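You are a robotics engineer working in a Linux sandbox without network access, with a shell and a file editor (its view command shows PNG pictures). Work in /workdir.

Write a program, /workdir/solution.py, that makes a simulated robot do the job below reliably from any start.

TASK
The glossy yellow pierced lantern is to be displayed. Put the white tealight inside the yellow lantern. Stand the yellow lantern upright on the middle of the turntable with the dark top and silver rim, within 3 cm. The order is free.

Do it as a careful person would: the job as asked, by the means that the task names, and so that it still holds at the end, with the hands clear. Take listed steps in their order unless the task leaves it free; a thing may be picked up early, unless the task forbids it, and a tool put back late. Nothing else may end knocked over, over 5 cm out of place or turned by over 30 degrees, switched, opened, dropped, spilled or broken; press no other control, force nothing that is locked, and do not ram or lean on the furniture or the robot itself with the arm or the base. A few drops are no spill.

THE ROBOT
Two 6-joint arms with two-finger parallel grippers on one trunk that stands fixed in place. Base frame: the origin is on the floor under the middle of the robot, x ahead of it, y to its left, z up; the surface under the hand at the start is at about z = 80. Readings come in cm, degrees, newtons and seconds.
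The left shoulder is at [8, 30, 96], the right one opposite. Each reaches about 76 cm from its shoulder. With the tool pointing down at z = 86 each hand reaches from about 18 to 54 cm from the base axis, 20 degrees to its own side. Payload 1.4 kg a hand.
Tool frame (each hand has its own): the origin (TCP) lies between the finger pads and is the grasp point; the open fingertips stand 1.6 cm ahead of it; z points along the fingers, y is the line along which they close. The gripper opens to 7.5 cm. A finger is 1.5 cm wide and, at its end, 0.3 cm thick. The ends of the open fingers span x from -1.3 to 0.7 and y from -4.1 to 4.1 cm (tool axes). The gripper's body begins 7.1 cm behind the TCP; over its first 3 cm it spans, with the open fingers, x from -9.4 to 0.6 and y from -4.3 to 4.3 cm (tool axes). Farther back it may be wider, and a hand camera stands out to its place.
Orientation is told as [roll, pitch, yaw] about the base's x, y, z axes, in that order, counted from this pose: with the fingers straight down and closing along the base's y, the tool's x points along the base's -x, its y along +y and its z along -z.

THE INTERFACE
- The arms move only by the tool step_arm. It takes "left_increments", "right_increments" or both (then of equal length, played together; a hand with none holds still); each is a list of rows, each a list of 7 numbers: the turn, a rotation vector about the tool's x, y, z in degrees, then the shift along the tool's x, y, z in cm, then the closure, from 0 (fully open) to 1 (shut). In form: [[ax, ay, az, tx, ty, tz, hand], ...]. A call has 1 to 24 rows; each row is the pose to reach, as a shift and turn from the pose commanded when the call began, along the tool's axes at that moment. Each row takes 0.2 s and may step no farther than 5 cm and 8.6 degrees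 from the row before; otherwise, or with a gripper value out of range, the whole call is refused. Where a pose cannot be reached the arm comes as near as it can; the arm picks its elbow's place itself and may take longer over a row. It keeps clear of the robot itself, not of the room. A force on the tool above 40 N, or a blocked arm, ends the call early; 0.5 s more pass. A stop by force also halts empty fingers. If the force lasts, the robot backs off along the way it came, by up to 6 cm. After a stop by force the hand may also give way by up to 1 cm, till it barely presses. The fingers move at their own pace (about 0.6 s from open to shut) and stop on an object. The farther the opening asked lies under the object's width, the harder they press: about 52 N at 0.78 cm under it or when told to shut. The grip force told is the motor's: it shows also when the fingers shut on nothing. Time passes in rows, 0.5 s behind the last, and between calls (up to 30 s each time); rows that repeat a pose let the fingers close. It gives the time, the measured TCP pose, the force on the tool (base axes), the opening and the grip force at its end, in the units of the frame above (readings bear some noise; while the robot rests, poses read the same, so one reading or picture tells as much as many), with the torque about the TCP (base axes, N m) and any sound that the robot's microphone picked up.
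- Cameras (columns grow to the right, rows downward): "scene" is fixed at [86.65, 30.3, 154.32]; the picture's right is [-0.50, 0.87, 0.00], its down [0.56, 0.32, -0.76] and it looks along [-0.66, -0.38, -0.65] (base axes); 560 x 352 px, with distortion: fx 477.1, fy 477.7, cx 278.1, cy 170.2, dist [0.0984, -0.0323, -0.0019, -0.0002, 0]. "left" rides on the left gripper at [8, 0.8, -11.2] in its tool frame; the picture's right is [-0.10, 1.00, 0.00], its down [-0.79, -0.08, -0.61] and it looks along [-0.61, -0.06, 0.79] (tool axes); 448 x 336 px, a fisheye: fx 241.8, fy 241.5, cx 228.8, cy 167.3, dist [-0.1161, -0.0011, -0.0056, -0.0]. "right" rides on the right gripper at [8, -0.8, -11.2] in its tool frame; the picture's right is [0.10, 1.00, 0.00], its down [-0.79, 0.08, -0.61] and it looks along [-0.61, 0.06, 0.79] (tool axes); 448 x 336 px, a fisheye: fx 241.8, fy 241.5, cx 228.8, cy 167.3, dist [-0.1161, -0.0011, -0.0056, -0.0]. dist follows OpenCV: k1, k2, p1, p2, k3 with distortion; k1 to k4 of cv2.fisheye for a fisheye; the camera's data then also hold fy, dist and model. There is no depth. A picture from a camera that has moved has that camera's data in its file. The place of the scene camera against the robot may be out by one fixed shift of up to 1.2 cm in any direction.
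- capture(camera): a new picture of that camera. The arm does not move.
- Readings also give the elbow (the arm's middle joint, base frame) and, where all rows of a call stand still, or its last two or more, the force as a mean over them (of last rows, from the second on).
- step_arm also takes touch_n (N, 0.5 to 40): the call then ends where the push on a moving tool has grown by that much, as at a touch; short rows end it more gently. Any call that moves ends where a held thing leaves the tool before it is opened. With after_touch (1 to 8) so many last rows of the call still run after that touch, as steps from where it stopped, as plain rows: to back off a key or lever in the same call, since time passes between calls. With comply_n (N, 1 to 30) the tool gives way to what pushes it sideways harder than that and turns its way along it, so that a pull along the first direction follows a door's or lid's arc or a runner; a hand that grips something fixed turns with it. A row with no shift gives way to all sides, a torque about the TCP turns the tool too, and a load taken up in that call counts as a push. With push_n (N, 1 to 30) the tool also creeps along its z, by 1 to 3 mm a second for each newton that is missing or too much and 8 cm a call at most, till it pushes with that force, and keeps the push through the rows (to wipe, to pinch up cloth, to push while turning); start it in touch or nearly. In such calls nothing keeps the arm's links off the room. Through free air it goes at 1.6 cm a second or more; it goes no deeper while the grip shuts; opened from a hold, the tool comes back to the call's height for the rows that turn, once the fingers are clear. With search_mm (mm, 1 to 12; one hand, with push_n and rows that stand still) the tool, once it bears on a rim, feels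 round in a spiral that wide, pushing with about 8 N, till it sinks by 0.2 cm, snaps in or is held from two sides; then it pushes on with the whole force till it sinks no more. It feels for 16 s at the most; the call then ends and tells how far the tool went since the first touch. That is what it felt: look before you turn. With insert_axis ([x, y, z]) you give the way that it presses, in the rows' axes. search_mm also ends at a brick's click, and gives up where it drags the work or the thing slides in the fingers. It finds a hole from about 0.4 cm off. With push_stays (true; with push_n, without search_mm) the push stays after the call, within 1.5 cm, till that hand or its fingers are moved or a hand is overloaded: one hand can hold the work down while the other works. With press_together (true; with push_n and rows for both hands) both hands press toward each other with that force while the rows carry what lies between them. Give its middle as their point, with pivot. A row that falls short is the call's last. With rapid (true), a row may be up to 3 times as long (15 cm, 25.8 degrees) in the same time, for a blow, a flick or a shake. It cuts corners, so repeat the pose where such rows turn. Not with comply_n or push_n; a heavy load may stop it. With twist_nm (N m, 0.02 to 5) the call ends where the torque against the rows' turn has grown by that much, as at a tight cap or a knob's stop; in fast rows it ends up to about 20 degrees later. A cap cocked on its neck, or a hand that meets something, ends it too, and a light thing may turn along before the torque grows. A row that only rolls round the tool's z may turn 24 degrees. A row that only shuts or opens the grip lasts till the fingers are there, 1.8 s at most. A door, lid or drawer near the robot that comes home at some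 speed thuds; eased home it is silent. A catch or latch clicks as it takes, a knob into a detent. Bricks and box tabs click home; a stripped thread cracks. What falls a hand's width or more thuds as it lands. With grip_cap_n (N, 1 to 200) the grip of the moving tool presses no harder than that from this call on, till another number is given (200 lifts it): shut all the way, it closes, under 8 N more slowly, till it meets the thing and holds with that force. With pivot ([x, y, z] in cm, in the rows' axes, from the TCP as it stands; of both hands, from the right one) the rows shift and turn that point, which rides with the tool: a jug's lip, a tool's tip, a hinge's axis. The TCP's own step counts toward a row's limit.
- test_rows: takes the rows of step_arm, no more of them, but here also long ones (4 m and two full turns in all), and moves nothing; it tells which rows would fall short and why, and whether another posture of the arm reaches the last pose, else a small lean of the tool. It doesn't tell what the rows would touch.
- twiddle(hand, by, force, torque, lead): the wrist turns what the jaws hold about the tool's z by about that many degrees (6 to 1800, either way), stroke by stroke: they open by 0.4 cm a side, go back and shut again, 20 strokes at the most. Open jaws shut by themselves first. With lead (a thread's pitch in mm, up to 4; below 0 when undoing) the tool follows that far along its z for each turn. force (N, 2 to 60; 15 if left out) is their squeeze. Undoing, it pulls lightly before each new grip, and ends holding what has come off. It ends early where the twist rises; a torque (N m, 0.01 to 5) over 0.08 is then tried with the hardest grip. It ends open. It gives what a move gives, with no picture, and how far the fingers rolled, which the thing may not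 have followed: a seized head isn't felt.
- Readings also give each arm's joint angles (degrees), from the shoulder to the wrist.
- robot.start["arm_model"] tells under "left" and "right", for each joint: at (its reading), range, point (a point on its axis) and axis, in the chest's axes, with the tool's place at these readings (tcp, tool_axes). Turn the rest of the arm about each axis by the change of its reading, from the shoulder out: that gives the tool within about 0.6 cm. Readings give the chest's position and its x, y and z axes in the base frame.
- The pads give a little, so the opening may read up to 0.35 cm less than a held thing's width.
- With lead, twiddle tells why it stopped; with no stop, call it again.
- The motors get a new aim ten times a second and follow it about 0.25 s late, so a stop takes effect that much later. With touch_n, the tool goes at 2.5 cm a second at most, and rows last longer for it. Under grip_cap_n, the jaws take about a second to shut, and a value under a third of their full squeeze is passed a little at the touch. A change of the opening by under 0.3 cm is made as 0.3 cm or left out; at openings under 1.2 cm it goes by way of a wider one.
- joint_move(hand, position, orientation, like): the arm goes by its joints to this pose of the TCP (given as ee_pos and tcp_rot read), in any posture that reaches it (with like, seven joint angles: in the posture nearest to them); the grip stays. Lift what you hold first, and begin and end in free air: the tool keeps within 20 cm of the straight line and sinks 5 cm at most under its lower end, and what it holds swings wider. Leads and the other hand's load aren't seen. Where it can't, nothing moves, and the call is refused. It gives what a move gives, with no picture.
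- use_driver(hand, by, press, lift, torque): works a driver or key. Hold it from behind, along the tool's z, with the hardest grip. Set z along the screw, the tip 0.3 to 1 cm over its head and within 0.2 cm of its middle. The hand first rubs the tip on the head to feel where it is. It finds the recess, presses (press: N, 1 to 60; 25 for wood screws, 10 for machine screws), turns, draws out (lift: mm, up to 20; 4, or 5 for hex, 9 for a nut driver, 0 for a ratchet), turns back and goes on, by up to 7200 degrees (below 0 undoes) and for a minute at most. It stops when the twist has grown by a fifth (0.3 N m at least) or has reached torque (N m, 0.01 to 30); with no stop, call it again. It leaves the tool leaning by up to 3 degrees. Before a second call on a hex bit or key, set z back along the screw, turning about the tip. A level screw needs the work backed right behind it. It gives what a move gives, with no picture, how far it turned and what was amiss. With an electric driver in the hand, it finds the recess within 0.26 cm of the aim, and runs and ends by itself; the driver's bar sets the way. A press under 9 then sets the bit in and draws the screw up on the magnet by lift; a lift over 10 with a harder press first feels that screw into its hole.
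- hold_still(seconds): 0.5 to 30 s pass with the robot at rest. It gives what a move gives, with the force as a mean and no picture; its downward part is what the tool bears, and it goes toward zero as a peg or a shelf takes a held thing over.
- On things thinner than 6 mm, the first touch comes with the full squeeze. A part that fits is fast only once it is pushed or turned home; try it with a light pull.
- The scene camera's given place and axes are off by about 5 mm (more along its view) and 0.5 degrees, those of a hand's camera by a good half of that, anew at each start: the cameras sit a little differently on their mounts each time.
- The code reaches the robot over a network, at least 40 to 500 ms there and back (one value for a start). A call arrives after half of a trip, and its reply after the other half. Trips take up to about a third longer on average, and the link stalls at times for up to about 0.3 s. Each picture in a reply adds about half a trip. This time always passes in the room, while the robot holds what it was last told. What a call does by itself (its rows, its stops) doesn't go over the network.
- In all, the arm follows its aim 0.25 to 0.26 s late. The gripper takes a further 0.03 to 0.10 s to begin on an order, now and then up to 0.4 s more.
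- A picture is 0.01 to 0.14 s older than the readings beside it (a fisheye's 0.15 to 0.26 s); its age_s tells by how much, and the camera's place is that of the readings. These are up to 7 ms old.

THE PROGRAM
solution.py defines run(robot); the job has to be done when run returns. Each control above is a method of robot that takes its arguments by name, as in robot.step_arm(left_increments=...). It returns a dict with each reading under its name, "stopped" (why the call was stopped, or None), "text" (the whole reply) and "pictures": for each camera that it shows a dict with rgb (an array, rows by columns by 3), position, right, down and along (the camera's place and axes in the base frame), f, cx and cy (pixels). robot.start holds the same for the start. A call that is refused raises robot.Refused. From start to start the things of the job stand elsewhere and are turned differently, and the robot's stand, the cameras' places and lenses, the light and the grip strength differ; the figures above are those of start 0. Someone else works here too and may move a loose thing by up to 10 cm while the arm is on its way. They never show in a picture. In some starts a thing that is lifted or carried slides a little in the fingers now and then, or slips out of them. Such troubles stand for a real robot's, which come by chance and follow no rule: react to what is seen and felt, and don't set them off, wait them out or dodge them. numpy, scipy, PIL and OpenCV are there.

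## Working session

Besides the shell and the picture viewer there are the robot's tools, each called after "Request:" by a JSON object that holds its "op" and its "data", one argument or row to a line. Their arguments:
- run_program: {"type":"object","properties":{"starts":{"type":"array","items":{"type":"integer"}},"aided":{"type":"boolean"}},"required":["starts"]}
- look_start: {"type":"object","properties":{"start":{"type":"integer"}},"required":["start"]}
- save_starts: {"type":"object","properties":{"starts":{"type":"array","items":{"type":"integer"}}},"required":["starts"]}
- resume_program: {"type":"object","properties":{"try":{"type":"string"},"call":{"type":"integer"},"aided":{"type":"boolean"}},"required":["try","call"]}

Start 0 reads:
t: 0.0
left_ee_pos: [30.79, 29.97, 88.56]
left_tcp_rot: [0.4, -0.7, -0.6]
left_force: [-0.3, -0.7, 0.3]
left_moment: [-0.02, 0.02, 0.0]
left_gripper_width: 7.51
left_grip_force: 0.1
left_joint angles: [0.3, 7.8, 0.0, 118.2, 53.4, 90.4, -0.3]
left_elbow: [11.58, 30.0, 122.19]
right_ee_pos: [39.71, -30.08, 88.49]
right_tcp_rot: [0.4, -0.1, 0.1]
right_force: [-0.4, 0.8, 0.7]
right_moment: [0.01, 0.01, 0.01]
right_gripper_width: 7.51
right_grip_force: 0.1
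right_joint angles: [-0.3, 26.7, 0.0, 93.3, 59.9, 89.6, -0.4]
right_elbow: [19.9, -30.11, 119.58]
chest position: [-0.02, -0.0, 95.99]
chest axes: [[1.0, 0.0, 0.0], [0.0, 1.0, 0.0], [0.0, 0.0, 1.0]]
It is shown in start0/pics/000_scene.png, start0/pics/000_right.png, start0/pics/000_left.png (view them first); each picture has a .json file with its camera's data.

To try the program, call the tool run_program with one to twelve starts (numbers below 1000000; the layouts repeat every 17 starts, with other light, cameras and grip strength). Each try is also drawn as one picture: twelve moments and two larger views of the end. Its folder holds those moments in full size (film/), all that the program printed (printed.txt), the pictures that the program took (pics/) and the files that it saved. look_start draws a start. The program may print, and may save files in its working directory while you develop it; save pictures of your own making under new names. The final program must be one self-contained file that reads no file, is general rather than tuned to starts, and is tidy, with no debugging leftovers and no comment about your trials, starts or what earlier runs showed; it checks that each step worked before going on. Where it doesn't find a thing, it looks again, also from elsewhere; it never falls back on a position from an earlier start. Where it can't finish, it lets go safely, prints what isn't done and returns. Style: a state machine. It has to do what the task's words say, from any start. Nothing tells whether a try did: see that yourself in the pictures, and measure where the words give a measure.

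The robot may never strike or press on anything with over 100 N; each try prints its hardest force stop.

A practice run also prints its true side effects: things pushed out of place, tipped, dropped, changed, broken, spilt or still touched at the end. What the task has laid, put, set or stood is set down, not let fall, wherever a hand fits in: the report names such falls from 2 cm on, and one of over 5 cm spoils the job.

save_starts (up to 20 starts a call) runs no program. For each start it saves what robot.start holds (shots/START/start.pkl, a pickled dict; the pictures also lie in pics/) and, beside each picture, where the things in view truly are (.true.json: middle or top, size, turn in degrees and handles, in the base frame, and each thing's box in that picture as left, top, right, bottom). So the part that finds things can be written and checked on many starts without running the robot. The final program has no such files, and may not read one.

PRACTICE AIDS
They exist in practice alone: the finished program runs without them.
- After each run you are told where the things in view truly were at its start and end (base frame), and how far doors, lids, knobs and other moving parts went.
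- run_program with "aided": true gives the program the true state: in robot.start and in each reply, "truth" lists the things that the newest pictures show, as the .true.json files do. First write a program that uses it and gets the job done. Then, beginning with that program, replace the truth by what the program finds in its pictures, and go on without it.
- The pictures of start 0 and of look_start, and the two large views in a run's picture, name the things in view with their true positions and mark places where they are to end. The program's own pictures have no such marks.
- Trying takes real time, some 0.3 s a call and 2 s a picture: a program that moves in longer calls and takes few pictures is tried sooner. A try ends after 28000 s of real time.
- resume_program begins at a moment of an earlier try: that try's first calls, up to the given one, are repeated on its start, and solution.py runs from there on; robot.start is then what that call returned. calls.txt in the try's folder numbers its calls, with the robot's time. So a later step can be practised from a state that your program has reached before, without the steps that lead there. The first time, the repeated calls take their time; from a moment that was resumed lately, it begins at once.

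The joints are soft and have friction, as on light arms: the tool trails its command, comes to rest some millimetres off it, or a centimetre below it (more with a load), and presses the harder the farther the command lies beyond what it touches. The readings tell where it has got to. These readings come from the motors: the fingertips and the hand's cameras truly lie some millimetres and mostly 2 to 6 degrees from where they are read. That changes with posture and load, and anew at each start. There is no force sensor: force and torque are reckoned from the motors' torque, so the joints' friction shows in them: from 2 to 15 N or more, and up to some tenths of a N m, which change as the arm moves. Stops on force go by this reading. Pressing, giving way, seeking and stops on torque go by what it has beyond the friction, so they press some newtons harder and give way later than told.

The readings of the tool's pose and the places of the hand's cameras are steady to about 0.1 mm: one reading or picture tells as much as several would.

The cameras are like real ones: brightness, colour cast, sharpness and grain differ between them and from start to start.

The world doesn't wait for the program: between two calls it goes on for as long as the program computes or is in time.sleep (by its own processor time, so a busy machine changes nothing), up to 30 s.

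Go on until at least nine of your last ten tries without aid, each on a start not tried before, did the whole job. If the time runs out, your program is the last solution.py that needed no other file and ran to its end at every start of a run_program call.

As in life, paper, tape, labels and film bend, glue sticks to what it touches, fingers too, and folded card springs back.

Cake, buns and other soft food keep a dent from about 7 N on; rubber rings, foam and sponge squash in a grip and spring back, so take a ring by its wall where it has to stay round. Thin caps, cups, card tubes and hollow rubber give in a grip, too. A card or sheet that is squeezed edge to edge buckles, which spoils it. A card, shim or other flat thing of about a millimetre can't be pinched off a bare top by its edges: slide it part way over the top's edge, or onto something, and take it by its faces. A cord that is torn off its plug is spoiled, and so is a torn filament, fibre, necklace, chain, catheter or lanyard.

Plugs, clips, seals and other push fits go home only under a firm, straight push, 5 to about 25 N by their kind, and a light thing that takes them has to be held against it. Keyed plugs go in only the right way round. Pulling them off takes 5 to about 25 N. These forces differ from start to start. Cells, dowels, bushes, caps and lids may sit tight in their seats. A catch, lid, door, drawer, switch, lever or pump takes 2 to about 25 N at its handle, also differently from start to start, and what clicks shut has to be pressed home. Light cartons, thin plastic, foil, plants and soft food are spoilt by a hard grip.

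```bash
cd /workdir; ls -laR . | head -50; cat start0/pics/*.json; nproc; free -g; python3 -c "import numpy, scipy, cv2, PIL, sys; print(sys.version, numpy.__version__, scipy.__version__, cv2.__version__, PIL.__version__)"; pip list 2>/dev/null
```

```text
.:
total 16
drwxr-xr-x  4 agent agent 4096 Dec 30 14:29 .
drwxr-xr-x 22 root  root  4096 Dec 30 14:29 ..
drwxr-xr-x  2 agent agent 4096 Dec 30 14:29 pics
drwxr-xr-x  3 agent agent 4096 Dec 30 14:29 start0

./pics:
total 8
drwxr-xr-x 2 agent agent 4096 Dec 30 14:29 .
drwxr-xr-x 4 agent agent 4096 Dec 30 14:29 ..

./start0:
total 12
drwxr-xr-x 3 agent agent 4096 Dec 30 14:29 .
drwxr-xr-x 4 agent agent 4096 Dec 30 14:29 ..
drwxr-xr-x 2 agent agent 4096 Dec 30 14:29 pics

./start0/pics:
total 712
drwxr-xr-x 2 agent agent   4096 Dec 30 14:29 .
drwxr-xr-x 3 agent agent   4096 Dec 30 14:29 ..
-rw-r--r-- 1 agent agent    268 Jan  1  1970 000_left.json
-rw-r--r-- 1 agent agent 228577 Jan  1  1970 000_left.png
-rw-r--r-- 1 agent agent    271 Jan  1  1970 000_right.json
-rw-r--r-- 1 agent agent 203492 Jan  1  1970 000_right.png
-rw-r--r-- 1 agent agent    272 Jan  1  1970 000_scene.json
-rw-r--r-- 1 agent agent 273319 Jan  1  1970 000_scene.png
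{"position": [22.7, 31.0, 99.6], "right": [0.1077, 0.9942, 0.0073], "down": [0.7794, -0.0889, 0.6201], "along": [0.6172, -0.061, -0.7844], "f": 241.8, "cx": 228.8, "cy": 167.3, "fy": 241.5, "dist": [-0.1161, -0.0011, -0.0056, -0.0], "model": "fisheye", "age_s": 0.156}{"position": [31.64, -31.02, 99.68], "right": [-0.099, 0.9951, 0.0065], "down": [0.7869, 0.0742, 0.6126], "along": [0.6091, 0.0657, -0.7904], "f": 241.8, "cx": 228.8, "cy": 167.3, "fy": 241.5, "dist": [-0.1161, -0.0011, -0.0056, -0.0], "model": "fisheye", "age_s": 0.173}{"position": [86.65, 30.3, 154.32], "right": [-0.4994, 0.8664, 0.0], "down": [0.5601, 0.3228, -0.763], "along": [-0.661, -0.381, -0.6465], "f": 477.1, "cx": 278.1, "cy": 170.2, "fy": 477.7, "dist": [0.0984, -0.0323, -0.0019, -0.0002, 0], "model": "radial", "age_s": 0.046}2
               total        used        free      shared  buff/cache   available
Mem:               3           0           3           0           0           3
Swap:              0           0           0
3.13.15 (main, Aug  5 2026, 12:25:43) [GCC 15.3.0] 2.3.5 1.16.1 4.12.0 12.3.0
```

View /workdir/start0/pics/000_scene.png

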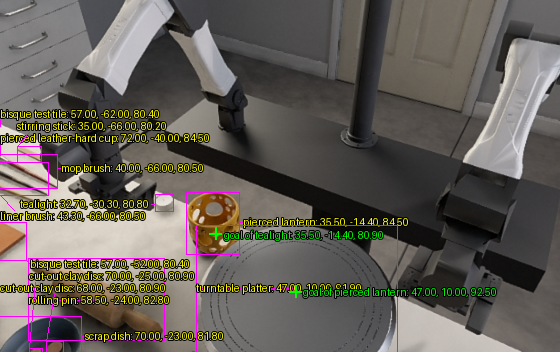

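View /workdir/start0/pics/000_right.png

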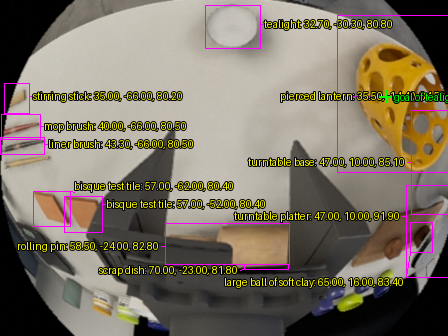

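View /workdir/start0/pics/000_left.png

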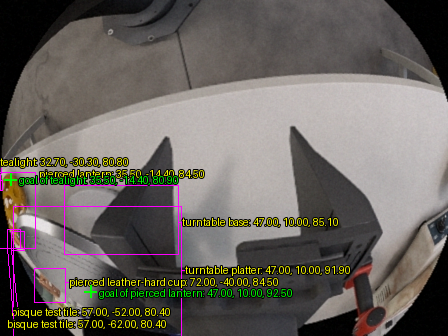

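Request:
{"op": "save_starts", "data": {
  "starts": [0,1,2,3,4,5,6,7,8,9,10,11,12,13,14,15,16]
}}

```text
shots/0: start.pkl, pics/000_scene.true.json, pics/000_right.true.json, pics/000_left.true.json
shots/1: start.pkl, pics/000_scene.true.json, pics/000_right.true.json, pics/000_left.true.json
shots/2: start.pkl, pics/000_scene.true.json, pics/000_right.true.json, pics/000_left.true.json
shots/3: start.pkl, pics/000_scene.true.json, pics/000_right.true.json, pics/000_left.true.json
shots/4: start.pkl, pics/000_scene.true.json, pics/000_right.true.json, pics/000_left.true.json
shots/5: start.pkl, pics/000_scene.true.json, pics/000_right.true.json, pics/000_left.true.json
shots/6: start.pkl, pics/000_scene.true.json, pics/000_right.true.json, pics/000_left.true.json
shots/7: start.pkl, pics/000_scene.true.json, pics/000_right.true.json, pics/000_left.true.json
shots/8: start.pkl, pics/000_scene.true.json, pics/000_right.true.json, pics/000_left.true.json
shots/9: start.pkl, pics/000_scene.true.json, pics/000_right.true.json, pics/000_left.true.json
shots/10: start.pkl, pics/000_scene.true.json, pics/000_right.true.json, pics/000_left.true.json
shots/11: start.pkl, pics/000_scene.true.json, pics/000_right.true.json, pics/000_left.true.json
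shots/12: start.pkl, pics/000_scene.true.json, pics/000_right.true.json, pics/000_left.true.json
shots/13: start.pkl, pics/000_scene.true.json, pics/000_right.true.json, pics/000_left.true.json
shots/14: start.pkl, pics/000_scene.true.json, pics/000_right.true.json, pics/000_left.true.json
shots/15: start.pkl, pics/000_scene.true.json, pics/000_right.true.json, pics/000_left.true.json
shots/16: start.pkl, pics/000_scene.true.json, pics/000_right.true.json, pics/000_left.true.json
```

```bash
cd /workdir; ls -R shots/0; cat shots/0/pics/000_scene.true.json; python3 -c "
import pickle
d=pickle.load(open('shots/0/start.pkl','rb'))
for k,v in d.items():
    if k=='pictures':
        for c,p in v.items(): print(c,{a:(b.shape if a=='rgb' else b) for a,b in p.items()})
    else: print(k,repr(v))
"
```

```text
shots/0:
pics
start.pkl

shots/0/pics:
000_left.json
000_left.png
000_left.true.json
000_right.json
000_right.png
000_right.true.json
000_scene.json
000_scene.png
000_scene.true.json
{"time_s": 0.0, "things": [{"name": "tealight", "centre": [32.7, -30.3, 80.8], "size": [3.8, 3.8, 1.7], "yaw": -17.0, "tilt": 0, "foot_top_z": [80.0, 81.7], "box": [155, 194, 173, 211]}, {"name": "pierced lantern", "centre": [35.5, -14.4, 84.5], "size": [10.2, 10.2, 9.0], "yaw": 31.0, "tilt": 0, "foot_top_z": [80.0, 88.9], "box": [186, 192, 239, 254]}, {"name": "top of the turntable", "top": [47.0, 10.0, 92.5], "size": [20.0, 20.0], "yaw": -90.0}, {"name": "rolling pin", "centre": [58.5, -24.0, 82.8], "size": [30.0, 5.5, 5.5], "yaw": -90.0, "tilt": 0, "foot_top_z": [80.0, 85.5], "handles": [[58.5, -13.0, 82.8], [58.5, -35.0, 82.7]], "box": [28, 258, 164, 340]}, {"name": "turntable platter", "centre": [47.0, 10.0, 91.9], "handles": [[32.2, 10.0, 91.9]], "moves": "turns", "axis": [0.0, 0.0, 1.0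], "pivot": [47.0, 10.0, 92.5], "now": -0.0, "shut_open": [0.0, 90.0], "box": [196, 225, 397, 354]}, {"name": "turntable base", "centre": [47.0, 10.0, 85.1], "size": [18.8, 18.8, 10.2], "yaw": -90.0, "tilt": 0, "foot_top_z": [80.0, 90.2]}, {"name": "bisque test tile", "centre": [57.0, -52.0, 80.4], "size": [7.0, 7.0, 0.9], "yaw": -90.0, "tilt": 0, "foot_top_z": [80.0, 80.9], "box": [-21, 222, 26, 260]}, {"name": "cut-out clay disc", "centre": [68.0, -23.0, 80.9], "size": [2.4, 2.4, 0.5], "yaw": -90.0, "tilt": 0, "foot_top_z": [80.7, 81.2], "box": [46, 341, 63, 356]}, {"name": "cut-out clay disc", "centre": [70.0, -25.0, 80.9], "size": [1.8, 1.8, 0.5], "yaw": -90.0, "tilt": 0, "foot_top_z": [80.7, 81.2], "box": [29, 348, 42, 357]}, {"name": "scrap dish", "centre": [70.0, -23.0, 81.8], "size": [12.0, 11.7, 3.6], "yaw": -90.0, "tilt": 0, "foot_top_z": [80.0, 83.6], "box": [-3, 316, 81, 357]}, {"name": "pierced leather-hard cup", "centre": [72.0, -40.0, 84.5], "size": [10.2, 10.2, 9.0], "yaw": -50.0, "tilt": 0, "foot_top_z": [80.0, 88.9], "box": [-22, 279, -6, 337]}, {"name": "stirring stick", "centre": [35.0, -66.0, 80.2], "size": [17.0, 1.6, 0.5], "yaw": -92.0, "tilt": 0, "foot_top_z": [80.0, 80.5], "box": [17, 146, 41, 162]}, {"name": "bisque test tile", "centre": [57.0, -62.0, 80.4], "size": [7.0, 7.0, 0.9], "yaw": -90.0, "tilt": 0, "foot_top_z": [80.0, 80.9], "box": [-20, 211, -7, 228]}, {"name": "large ball of soft clay", "centre": [65.0, 16.0, 83.4], "corners": [[68.0, 16.8, 83.5], [64.2, 19.0, 83.0], [62.1, 15.7, 82.5], [66.1, 13.1, 83.1]], "top_z": 86.0}, {"name": "liner brush", "centre": [43.3, -66.0, 80.5], "size": [22.0, 1.1, 1.1], "yaw": -89.0, "tilt": 1, "foot_top_z": [79.8, 81.2], "box": [-20, 162, 48, 195]}, {"name": "mop brush", "centre": [40.0, -66.0, 80.5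], "size": [22.0, 1.5, 1.1], "yaw": -92.0, "tilt": 1, "foot_top_z": [79.8, 81.2], "box": [-7, 154, 57, 188]}]}stopped None
text 't: 0.0\nleft_ee_pos: [30.79, 29.97, 88.56]\nleft_tcp_rot: [0.4, -0.7, -0.6]\nleft_force: [-0.3, -0.7, 0.3]\nleft_moment: [-0.02, 0.02, 0.0]\nleft_gripper_width: 7.51\nleft_grip_force: 0.1\nleft_joint angles: [0.3, 7.8, 0.0, 118.2, 53.4, 90.4, -0.3]\nleft_elbow: [11.58, 30.0, 122.19]\nright_ee_pos: [39.71, -30.08, 88.49]\nright_tcp_rot: [0.4, -0.1, 0.1]\nright_force: [-0.4, 0.8, 0.7]\nright_moment: [0.01, 0.01, 0.01]\nright_gripper_width: 7.51\nright_grip_force: 0.1\nright_joint angles: [-0.3, 26.7, 0.0, 93.3, 59.9, 89.6, -0.4]\nright_elbow: [19.9, -30.11, 119.58]\nchest position: [-0.02, -0.0, 95.99]\nchest axes: [[1.0, 0.0, 0.0], [0.0, 1.0, 0.0], [0.0, 0.0, 1.0]]'
t 0.0
left_ee_pos [30.79, 29.97, 88.56]
left_tcp_rot [0.4, -0.7, -0.6]
left_force [-0.3, -0.7, 0.3]
left_moment [-0.02, 0.02, 0.0]
left_gripper_width 7.51
left_grip_force 0.1
left_joint angles [0.3, 7.8, 0.0, 118.2, 53.4, 90.4, -0.3]
left_elbow [11.58, 30.0, 122.19]
right_ee_pos [39.71, -30.08, 88.49]
right_tcp_rot [0.4, -0.1, 0.1]
right_force [-0.4, 0.8, 0.7]
right_moment [0.01, 0.01, 0.01]
right_gripper_width 7.51
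right_grip_force 0.1
right_joint angles [-0.3, 26.7, 0.0, 93.3, 59.9, 89.6, -0.4]
right_elbow [19.9, -30.11, 119.58]
chest position [-0.02, -0.0, 95.99]
chest axes [[1.0, 0.0, 0.0], [0.0, 1.0, 0.0], [0.0, 0.0, 1.0]]
scene {'position': array([ 86.65,  30.3 , 154.32]), 'right': array([-0.4994,  0.8664,  0.    ]), 'down': array([ 0.5601,  0.3228, -0.763 ]), 'along': array([-0.661 , -0.381 , -0.6465]), 'f': 477.1, 'cx': 278.1, 'cy': 170.2, 'fy': 477.7, 'dist': array([ 0.0984, -0.0323, -0.0019, -0.0002,  0.    ]), 'model': 'radial', 'age_s': 0.046, 'rgb': (352, 560, 3)}
right {'position': array([ 31.64, -31.02,  99.68]), 'right': array([-0.099 ,  0.9951,  0.0065]), 'down': array([0.7869, 0.0742, 0.6126]), 'along': array([ 0.6091,  0.0657, -0.7904]), 'f': 241.8, 'cx': 228.8, 'cy': 167.3, 'fy': 241.5, 'dist': array([-0.1161, -0.0011, -0.0056, -0.    ]), 'model': 'fisheye', 'age_s': 0.173, 'rgb': (336, 448, 3)}
left {'position': array([22.7, 31. , 99.6]), 'right': array([0.1077, 0.9942, 0.0073]), 'down': array([ 0.7794, -0.0889,  0.6201]), 'along': array([ 0.6172, -0.061 , -0.7844]), 'f': 241.8, 'cx': 228.8, 'cy': 167.3, 'fy': 241.5, 'dist': array([-0.1161, -0.0011, -0.0056, -0.    ]), 'model': 'fisheye', 'age_s': 0.156, 'rgb': (336, 448, 3)}
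arm_model {'left': {'at': [0.32, 7.75, 0.0, 118.19, 53.38, 90.36, -0.26], 'range': [[-148.0, 173.0], [-88.0, 118.0], [0.0, 0.0], [2.0, 175.0], [-88.0, 88.0], [2.0, 178.0], [-118.0, 118.0]], 'point': [[6.0, 30.0, -4.09], [8.0, 29.99, 0.0], [8.0, 29.99, 0.0], [11.56, 29.97, 26.16], [34.92, 29.83, 16.63], [38.96, 29.81, 9.28], [35.05, 29.86, 5.71]], 'axis': [[0.0, 0.0, -1.0], [0.0057, 1.0, 0.0], [0.0, 0.0, 0.0], [0.0057, 1.0, 0.0], [0.0057, 1.0, 0.0], [0.9999, -0.0057, 0.0118], [-0.0118, -0.0062, 0.9999]], 'slides': [False, False, False, False, False, False, False], 'tcp': [30.8, 29.98, -7.44], 'tool_axes': [[-0.9999, 0.0101, -0.0118], [0.01, 0.9999, 0.0063], [0.0118, 0.0062, -0.9999]]}, 'right': {'at': [-0.29, 26.71, 0.0, 93.33, 59.91, 89.62, -0.37], 'range': [[-148.0, 173.0], [-88.0, 118.0], [0.0, 0.0], [2.0, 175.0], [-88.0, 88.0], [2.0, 178.0], [-118.0, 118.0]], 'point': [[6.0, -30.0, -4.09], [8.0, -30.01, 0.0], [8.0, -30.01, 0.0], [19.86, -30.07, 23.58], [44.08, -30.19, 16.51], [48.03, -30.21, 9.12], [44.09, -30.17, 5.58]], 'axis': [[0.0, 0.0, 1.0], [0.005, 1.0, 0.0], [0.0, 0.0, 0.0], [0.005, 1.0, 0.0], [0.005, 1.0, 0.0], [-1.0, 0.005, -0.0009], [0.0009, 0.0066, -1.0]], 'slides': [False, False, False, False, False, False, False], 'tcp': [39.7, -30.09, -7.52], 'tool_axes': [[-1.0, -0.0014, -0.0009], [-0.0014, 1.0, 0.0066], [0.0009, 0.0066, -1.0]]}}
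```

```bash
cd /workdir; mkdir -p my; python3 -c "
from PIL import Image, ImageDraw
import pickle
for part,(a,b) in enumerate([(0,9),(9,17)]):
    W=Image.new('RGB',(560*3,352*3))
    for i,s in enumerate(range(a,b)):
        d=pickle.load(open(f'shots/{s}/start.pkl','rb'))
        im=Image.fromarray(d['pictures']['scene']['rgb'])
        ImageDraw.Draw(im).text((5,5),str(s),fill=(255,0,0))
        W.paste(im,((i%3)*560,(i//3)*352))
    W.save(f'my/scenes{part}.png')
"
```

```text
(no output)
```

View /workdir/my/scenes0.png

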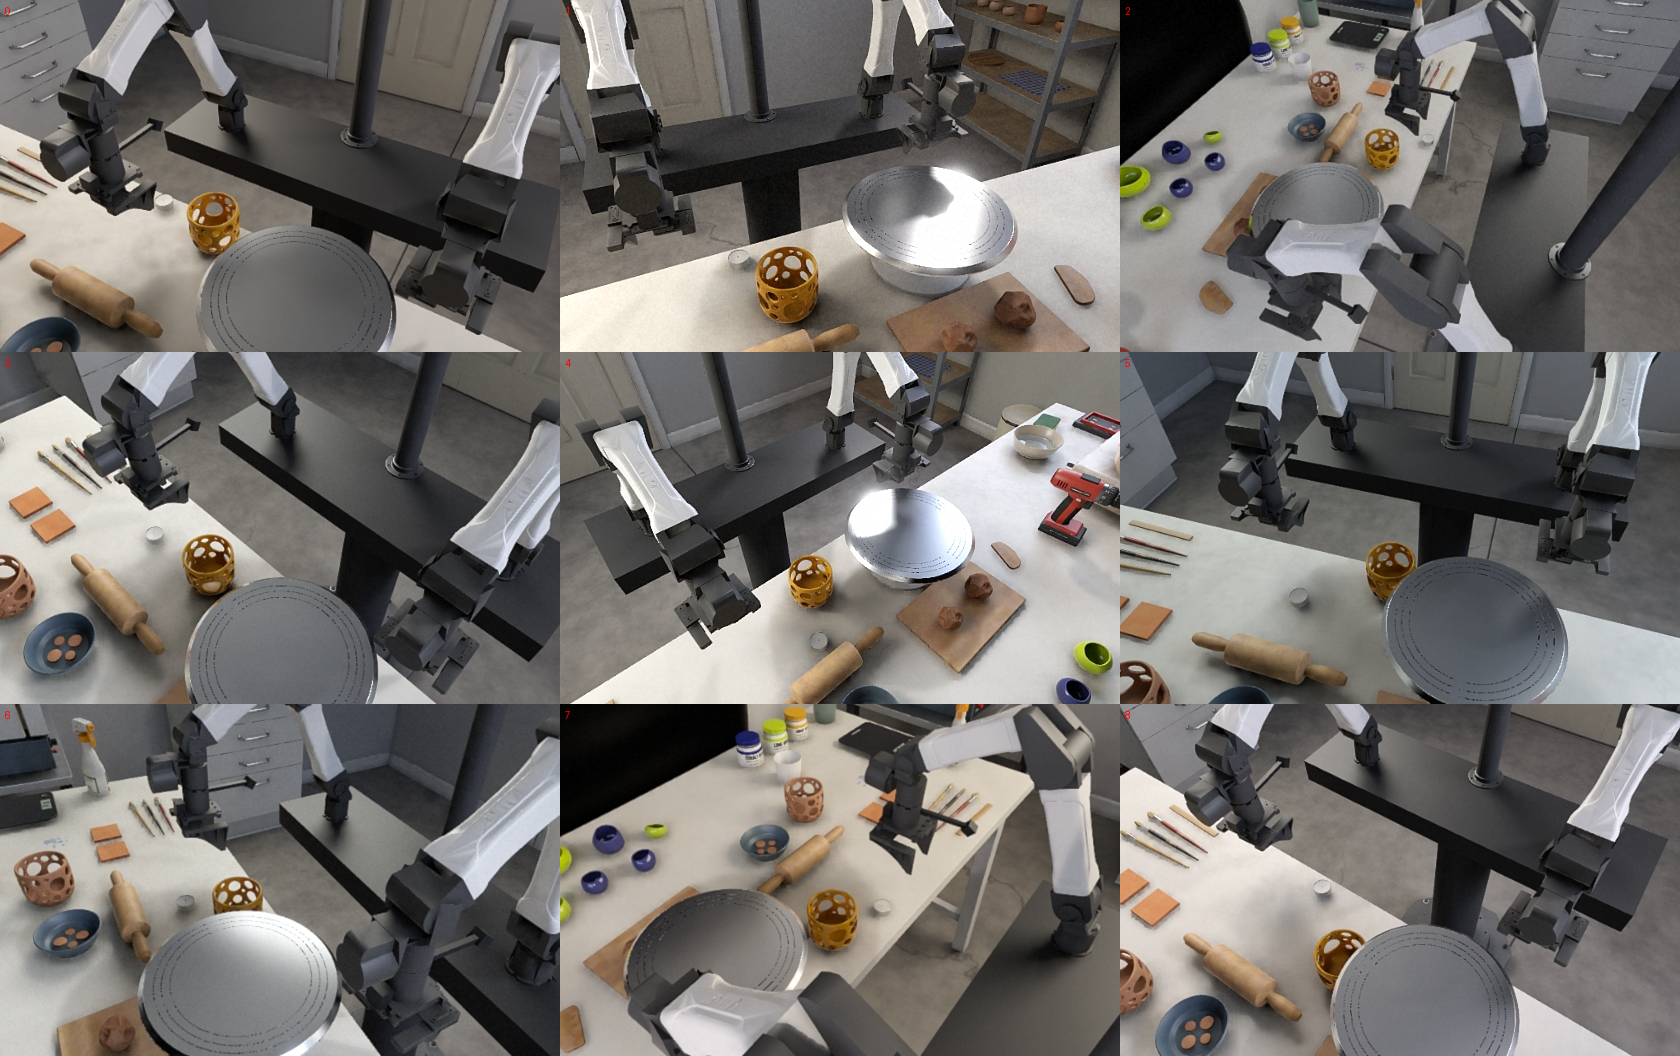

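View /workdir/my/scenes1.png

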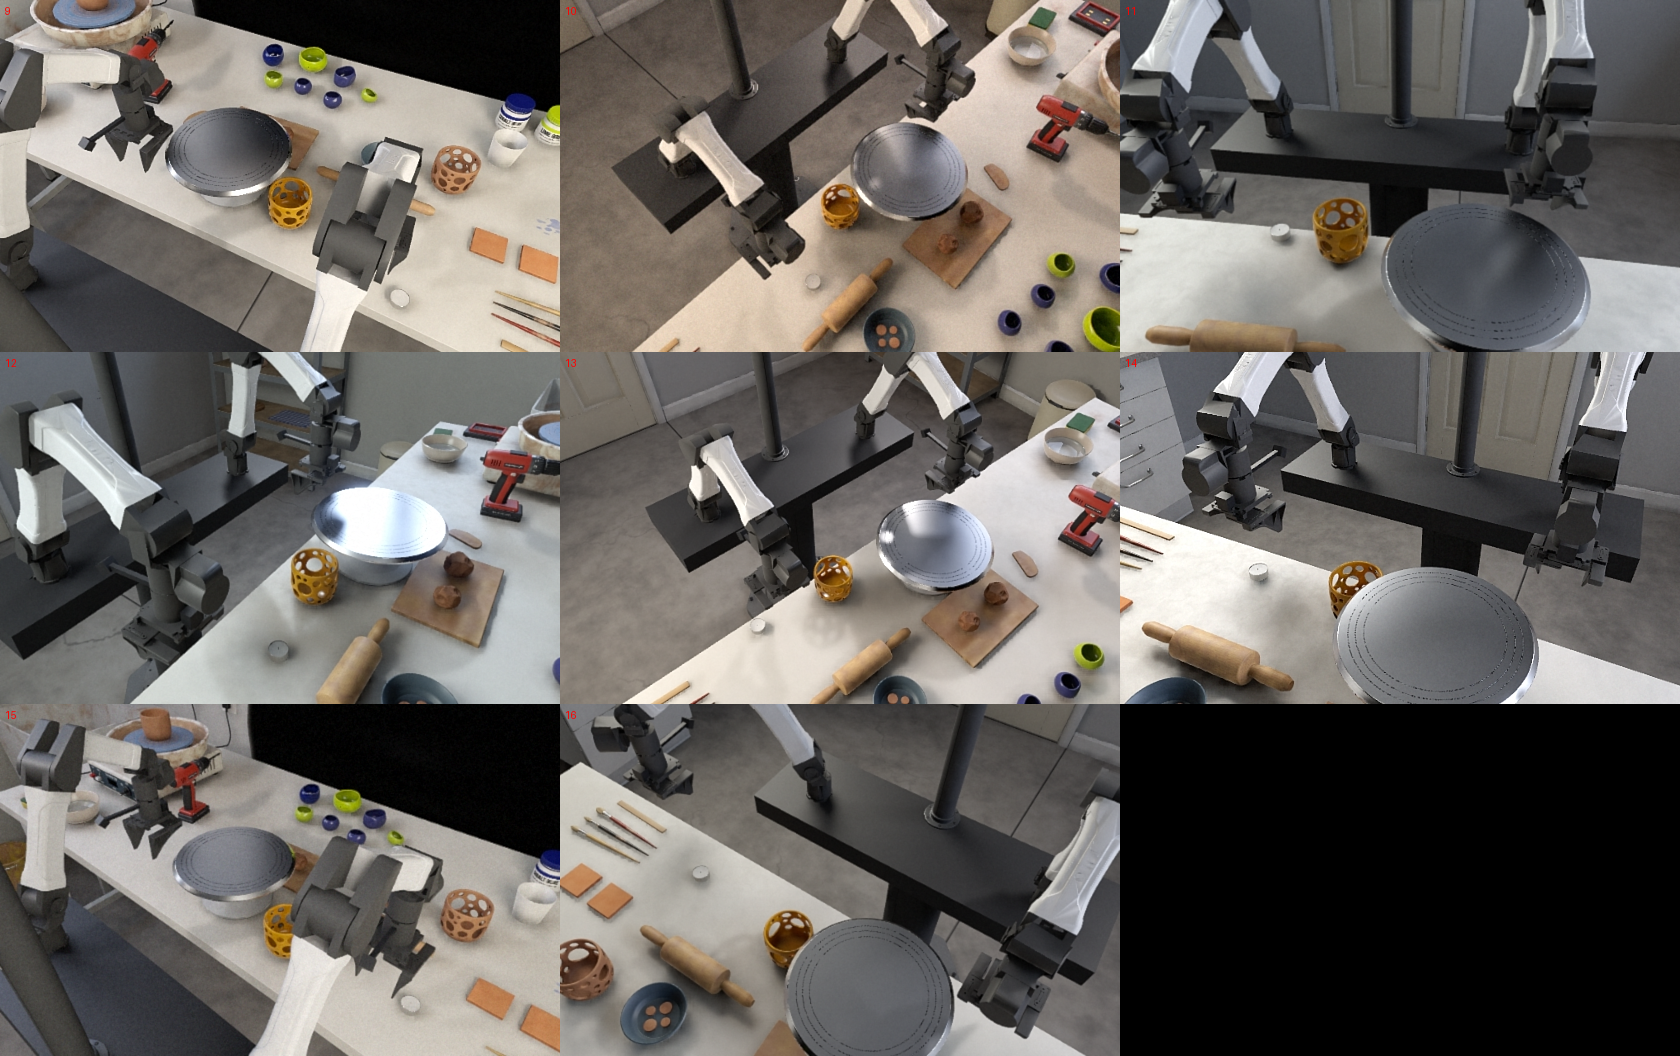

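```bash
cd /workdir; python3 -c "
import json,pickle
import numpy as np
for s in range(17):
    d=pickle.load(open(f'shots/{s}/start.pkl','rb'))
    T={}
    for c in ['scene','left','right']:
        for t in json.load(open(f'shots/{s}/pics/000_{c}.true.json'))['things']:
            T.setdefault(t['name'],t)
    print(s,'L',d['left_ee_pos'],'R',d['right_ee_pos'],'cam',d['pictures']['scene']['position'], d['chest position'])
    for n in ['tealight','pierced lantern','top of the turntable','turntable base','pierced leather-hard cup']:
        t=T.get(n)
        if t: print('    ',n,t.get('centre',t.get('top')),t['size'],t['yaw'],t.get('foot_top_z'))
    if s<3: print(list(T))
"
```

```text
0 L [30.79, 29.97, 88.56] R [39.71, -30.08, 88.49] cam [ 86.65  30.3  154.32] [-0.02, -0.0, 95.99]
     tealight [32.7, -30.3, 80.8] [3.8, 3.8, 1.7] -17.0 [80.0, 81.7]
     pierced lantern [35.5, -14.4, 84.5] [10.2, 10.2, 9.0] 31.0 [80.0, 88.9]
     top of the turntable [47.0, 10.0, 92.5] [20.0, 20.0] -90.0 None
     turntable base [47.0, 10.0, 85.1] [18.8, 18.8, 10.2] -90.0 [80.0, 90.2]
     pierced leather-hard cup [72.0, -40.0, 84.5] [10.2, 10.2, 9.0] -50.0 [80.0, 88.9]
['tealight', 'pierced lantern', 'top of the turntable', 'rolling pin', 'turntable platter', 'turntable base', 'bisque test tile', 'cut-out clay disc', 'scrap dish', 'pierced leather-hard cup', 'stirring stick', 'large ball of soft clay', 'liner brush', 'mop brush']
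1 L [30.65, 30.17, 88.5] R [39.72, -29.92, 88.44] cam [106.9  -24.8  141.64] [-0.01, 0.01, 96.0]
     tealight [44.2, -17.5, 80.8] [3.8, 3.8, 1.7] -81.0 [80.0, 81.7]
     pierced lantern [57.5, -11.7, 84.5] [10.2, 10.2, 9.0] 170.0 [80.0, 88.9]
     top of the turntable [57.0, 15.0, 92.5] [20.0, 20.0] -90.0 None
     turntable base [57.0, 15.0, 85.1] [18.8, 18.8, 10.2] -90.0 [80.0, 90.2]
     pierced leather-hard cup [82.0, -35.0, 84.5] [10.2, 10.2, 9.0] -50.0 [80.0, 88.9]
['tealight', 'pierced lantern', 'top of the turntable', 'turntable platter', 'turntable base', 'rolling pin', 'stirring stick', 'bisque test tile', 'mop brush', 'liner brush', 'round brush', 'pierced leather-hard cup', 'wooden rib']
2 L [39.81, 29.81, 88.49] R [39.39, -30.3, 88.44] cam [ 16.79  49.77 161.79] [0.01, -0.01, 95.98]
     tealight [37.3, -31.8, 80.8] [3.8, 3.8, 1.7] 168.0 [80.0, 81.7]
     pierced lantern [47.8, -19.4, 84.5] [10.2, 10.2, 9.0] 37.0 [80.0, 88.9]
     top of the turntable [52.0, 10.0, 92.5] [20.0, 20.0] -90.0 None
     turntable base [52.0, 10.0, 85.1] [18.8, 18.8, 10.2] -90.0 [80.0, 90.2]
['tealight', 'pierced lantern', 'top of the turntable', 'turntable platter', 'turntable base', 'rolling pin', 'wooden rib', 'bisque test tile', 'large ball of soft clay', 'cut-out clay disc', 'stirring stick', 'scrap dish', 'cordless drill', 'clay board']
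3 L [30.67, 29.79, 88.52] R [39.81, -30.3, 88.45] cam [ 76.27  38.17 164.94] [-0.0, -0.01, 96.0]
     tealight [47.9, -28.5, 80.8] [3.8, 3.8, 1.7] -33.0 [80.0, 81.7]
     pierced lantern [46.1, -11.1, 84.5] [10.2, 10.2, 9.0] -131.0 [80.0, 88.9]
     top of the turntable [52.0, 15.0, 92.5] [20.0, 20.0] -90.0 None
     turntable base [52.0, 15.0, 85.1] [18.8, 18.8, 10.2] -90.0 [80.0, 90.2]
     pierced leather-hard cup [77.0, -35.0, 84.5] [10.2, 10.2, 9.0] -50.0 [80.0, 88.9]
4 L [30.68, 29.94, 88.52] R [39.84, -29.95, 88.46] cam [ 86.23 -34.83 155.79] [0.0, 0.0, 96.0]
     tealight [56.3, -15.7, 80.8] [3.8, 3.8, 1.7] 67.0 [80.0, 81.7]
     pierced lantern [45.2, -9.3, 84.5] [10.2, 10.2, 9.0] -126.0 [80.0, 88.9]
     top of the turntable [52.0, 15.0, 92.5] [20.0, 20.0] -90.0 None
     turntable base [52.0, 15.0, 85.1] [18.8, 18.8, 10.2] -90.0 [80.0, 90.2]
     pierced leather-hard cup [77.0, -35.0, 84.5] [10.2, 10.2, 9.0] -50.0 [80.0, 88.9]
5 L [30.78, 29.76, 88.41] R [39.37, -29.96, 88.43] cam [ 99.06  15.98 155.95] [-0.01, -0.01, 96.01]
     tealight [53.9, -20.6, 80.8] [3.8, 3.8, 1.7] 91.0 [80.0, 81.7]
     pierced lantern [45.1, -3.3, 84.5] [10.2, 10.2, 9.0] -19.0 [80.0, 88.9]
     top of the turntable [57.0, 15.0, 92.5] [20.0, 20.0] -90.0 None
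     turntable base [57.0, 15.0, 85.1] [18.8, 18.8, 10.2] -90.0 [80.0, 90.2]
     pierced leather-hard cup [82.0, -35.0, 84.5] [10.2, 10.2, 9.0] -50.0 [80.0, 88.9]
6 L [30.65, 29.99, 88.47] R [39.55, -29.97, 88.41] cam [ 66.55  58.93 145.93] [-0.0, -0.01, 96.0]
     tealight [51.7, -18.6, 80.8] [3.8, 3.8, 1.7] -88.0 [80.0, 81.7]
     pierced lantern [43.4, -8.1, 84.5] [10.2, 10.2, 9.0] 179.0 [80.0, 88.9]
     top of the turntable [52.0, 15.0, 92.5] [20.0, 20.0] -90.0 None
     turntable base [52.0, 15.0, 85.1] [18.8, 18.8, 10.2] -90.0 [80.0, 90.2]
     pierced leather-hard cup [77.0, -35.0, 84.5] [10.2, 10.2, 9.0] -50.0 [80.0, 88.9]
7 L [30.54, 30.25, 88.46] R [39.37, -29.95, 88.44] cam [  4.32  40.65 158.98] [-0.0, 0.0, 96.02]
     tealight [40.8, -19.2, 80.8] [3.8, 3.8, 1.7] 86.0 [80.0, 81.7]
     pierced lantern [44.9, -7.0, 84.5] [10.2, 10.2, 9.0] -148.0 [80.0, 88.9]
     top of the turntable [52.0, 15.0, 92.5] [20.0, 20.0] -90.0 None
     turntable base [52.0, 15.0, 85.1] [18.8, 18.8, 10.2] -90.0 [80.0, 90.2]
     pierced leather-hard cup [77.0, -35.0, 84.5] [10.2, 10.2, 9.0] -50.0 [80.0, 88.9]
8 L [30.35, 30.05, 88.7] R [39.86, -30.36, 88.42] cam [ 81.06  32.46 163.15] [0.0, 0.0, 96.01]
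     tealight [43.4, -15.2, 80.8] [3.8, 3.8, 1.7] 154.0 [80.0, 81.7]
     pierced lantern [56.3, 1.6, 84.5] [10.2, 10.2, 9.0] 65.0 [80.0, 88.9]
     top of the turntable [57.0, 20.0, 92.5] [20.0, 20.0] -90.0 None
     turntable base [57.0, 20.0, 85.1] [18.8, 18.8, 10.2] -90.0 [80.0, 90.2]
     pierced leather-hard cup [82.0, -30.0, 84.5] [10.2, 10.2, 9.0] -50.0 [80.0, 88.9]
9 L [39.79, 30.04, 88.48] R [39.87, -30.2, 88.45] cam [ -9.87 -34.41 165.11] [0.01, -0.0, 95.99]
     tealight [39.3, -38.1, 80.8] [3.8, 3.8, 1.7] 11.0 [80.0, 81.7]
     pierced lantern [48.3, -8.4, 84.5] [10.2, 10.2, 9.0] 91.0 [80.0, 88.9]
     top of the turntable [52.0, 10.0, 92.5] [20.0, 20.0] -90.0 None
     turntable base [52.0, 10.0, 85.1] [18.8, 18.8, 10.2] -90.0 [80.0, 90.2]
     pierced leather-hard cup [77.0, -40.0, 84.5] [10.2, 10.2, 9.0] -50.0 [80.0, 88.9]
10 L [39.36, 29.95, 89.19] R [39.75, -30.04, 88.43] cam [ 86.13 -51.05 197.41] [-0.0, -0.02, 96.0]
     tealight [53.2, -26.3, 80.8] [3.8, 3.8, 1.7] 117.0 [80.0, 81.7]
     pierced lantern [44.8, -8.1, 84.5] [10.2, 10.2, 9.0] -65.0 [80.0, 88.9]
     top of the turntable [52.0, 10.0, 92.5] [20.0, 20.0] -90.0 None
     turntable base [52.0, 10.0, 85.1] [18.8, 18.8, 10.2] -90.0 [80.0, 90.2]
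11 L [30.52, 30.22, 88.89] R [39.93, -30.29, 88.47] cam [101.6   13.94 142.79] [-0.01, 0.01, 96.0]
     tealight [37.4, -18.9, 80.8] [3.8, 3.8, 1.7] -31.0 [80.0, 81.7]
     pierced lantern [39.6, -5.4, 84.5] [10.2, 10.2, 9.0] 102.0 [80.0, 88.9]
     top of the turntable [52.0, 20.0, 92.5] [20.0, 20.0] -90.0 None
     turntable base [52.0, 20.0, 85.1] [18.8, 18.8, 10.2] -90.0 [80.0, 90.2]
     pierced leather-hard cup [77.0, -30.0, 84.5] [10.2, 10.2, 9.0] -50.0 [80.0, 88.9]
12 L [30.71, 30.09, 88.57] R [39.84, -29.9, 88.5] cam [ 84.84 -56.77 144.29] [0.01, -0.0, 95.99]
     tealight [54.7, -15.9, 80.8] [3.8, 3.8, 1.7] 118.0 [80.0, 81.7]
     pierced lantern [51.5, 1.9, 84.5] [10.2, 10.2, 9.0] -65.0 [80.0, 88.9]
     top of the turntable [57.0, 20.0, 92.5] [20.0, 20.0] -90.0 None
     turntable base [57.0, 20.0, 85.1] [18.8, 18.8, 10.2] -90.0 [80.0, 90.2]
     pierced leather-hard cup [82.0, -30.0, 84.5] [10.2, 10.2, 9.0] -50.0 [80.0, 88.9]
13 L [39.76, 30.32, 88.63] R [39.37, -30.25, 88.46] cam [102.54 -57.99 190.93] [0.01, -0.02, 96.01]
     tealight [43.2, -37.4, 80.8] [3.8, 3.8, 1.7] -101.0 [80.0, 81.7]
     pierced lantern [46.2, -15.3, 84.5] [10.2, 10.2, 9.0] -96.0 [80.0, 88.9]
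     top of the turntable [57.0, 10.0, 92.5] [20.0, 20.0] -90.0 None
     turntable base [57.0, 10.0, 85.1] [18.8, 18.8, 10.2] -90.0 [80.0, 90.2]
14 L [30.26, 30.28, 88.59] R [39.84, -30.05, 88.45] cam [104.01  29.54 147.44] [0.02, -0.0, 95.99]
     tealight [47.2, -27.2, 80.8] [3.8, 3.8, 1.7] -24.0 [80.0, 81.7]
     pierced lantern [48.4, -3.2, 84.5] [10.2, 10.2, 9.0] -169.0 [80.0, 88.9]
     top of the turntable [57.0, 15.0, 92.5] [20.0, 20.0] -90.0 None
     turntable base [57.0, 15.0, 85.1] [18.8, 18.8, 10.2] -90.0 [80.0, 90.2]
     pierced leather-hard cup [82.0, -35.0, 84.5] [10.2, 10.2, 9.0] -50.0 [80.0, 88.9]
15 L [37.86, 40.81, 88.47] R [39.86, -29.93, 88.37] cam [-12.52 -50.19 156.05] [-0.0, -0.01, 96.02]
     tealight [44.6, -35.8, 80.8] [3.8, 3.8, 1.7] 113.0 [80.0, 81.7]
     pierced lantern [41.3, -6.4, 84.5] [10.2, 10.2, 9.0] -167.0 [80.0, 88.9]
     top of the turntable [47.0, 15.0, 92.5] [20.0, 20.0] -90.0 None
     turntable base [47.0, 15.0, 85.1] [18.8, 18.8, 10.2] -90.0 [80.0, 90.2]
     pierced leather-hard cup [72.0, -35.0, 84.5] [10.2, 10.2, 9.0] -50.0 [80.0, 88.9]
16 L [30.69, 29.83, 88.5] R [25.62, -59.72, 88.44] cam [ 78.41  24.02 174.14] [0.01, 0.01, 96.01]
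     tealight [40.2, -40.3, 80.8] [3.8, 3.8, 1.7] 10.0 [80.0, 81.7]
     pierced lantern [44.2, -10.6, 84.5] [10.2, 10.2, 9.0] 80.0 [80.0, 88.9]
     top of the turntable [47.0, 10.0, 92.5] [20.0, 20.0] -90.0 None
     turntable base [47.0, 10.0, 85.1] [18.8, 18.8, 10.2] -90.0 [80.0, 90.2]
```

```bash
cd /workdir; python3 -c "
from PIL import Image, ImageDraw
import pickle, json
W=Image.new('RGB',(448*4,336*3))
for i,s in enumerate([0,1,2,3,4,5,7,9,11,13,14,15]):
    d=pickle.load(open(f'shots/{s}/start.pkl','rb'))
    im=Image.fromarray(d['pictures']['right']['rgb'])
    ImageDraw.Draw(im).text((5,5),str(s),fill=(255,0,0))
    W.paste(im,((i%4)*448,(i//4)*336))
W.save(f'my/rights.png')
W=Image.new('RGB',(300*6,300*3))
for s in range(17):
    d=pickle.load(open(f'shots/{s}/start.pkl','rb'))
    im=Image.fromarray(d['pictures']['scene']['rgb'])
    t=[t for t in json.load(open(f'shots/{s}/pics/000_scene.true.json'))['things'] if t['name']=='pierced lantern'][0]
    b=t['box'];cx=(b[0]+b[2])//2;cy=(b[1]+b[3])//2
    W.paste(im.crop((cx-45,cy-45,cx+45,cy+45)).resize((300,300),Image.LANCZOS),((s%6)*300,(s//6)*300))
W.save('my/lanterns.png')
"
```

```text
(no output)
```

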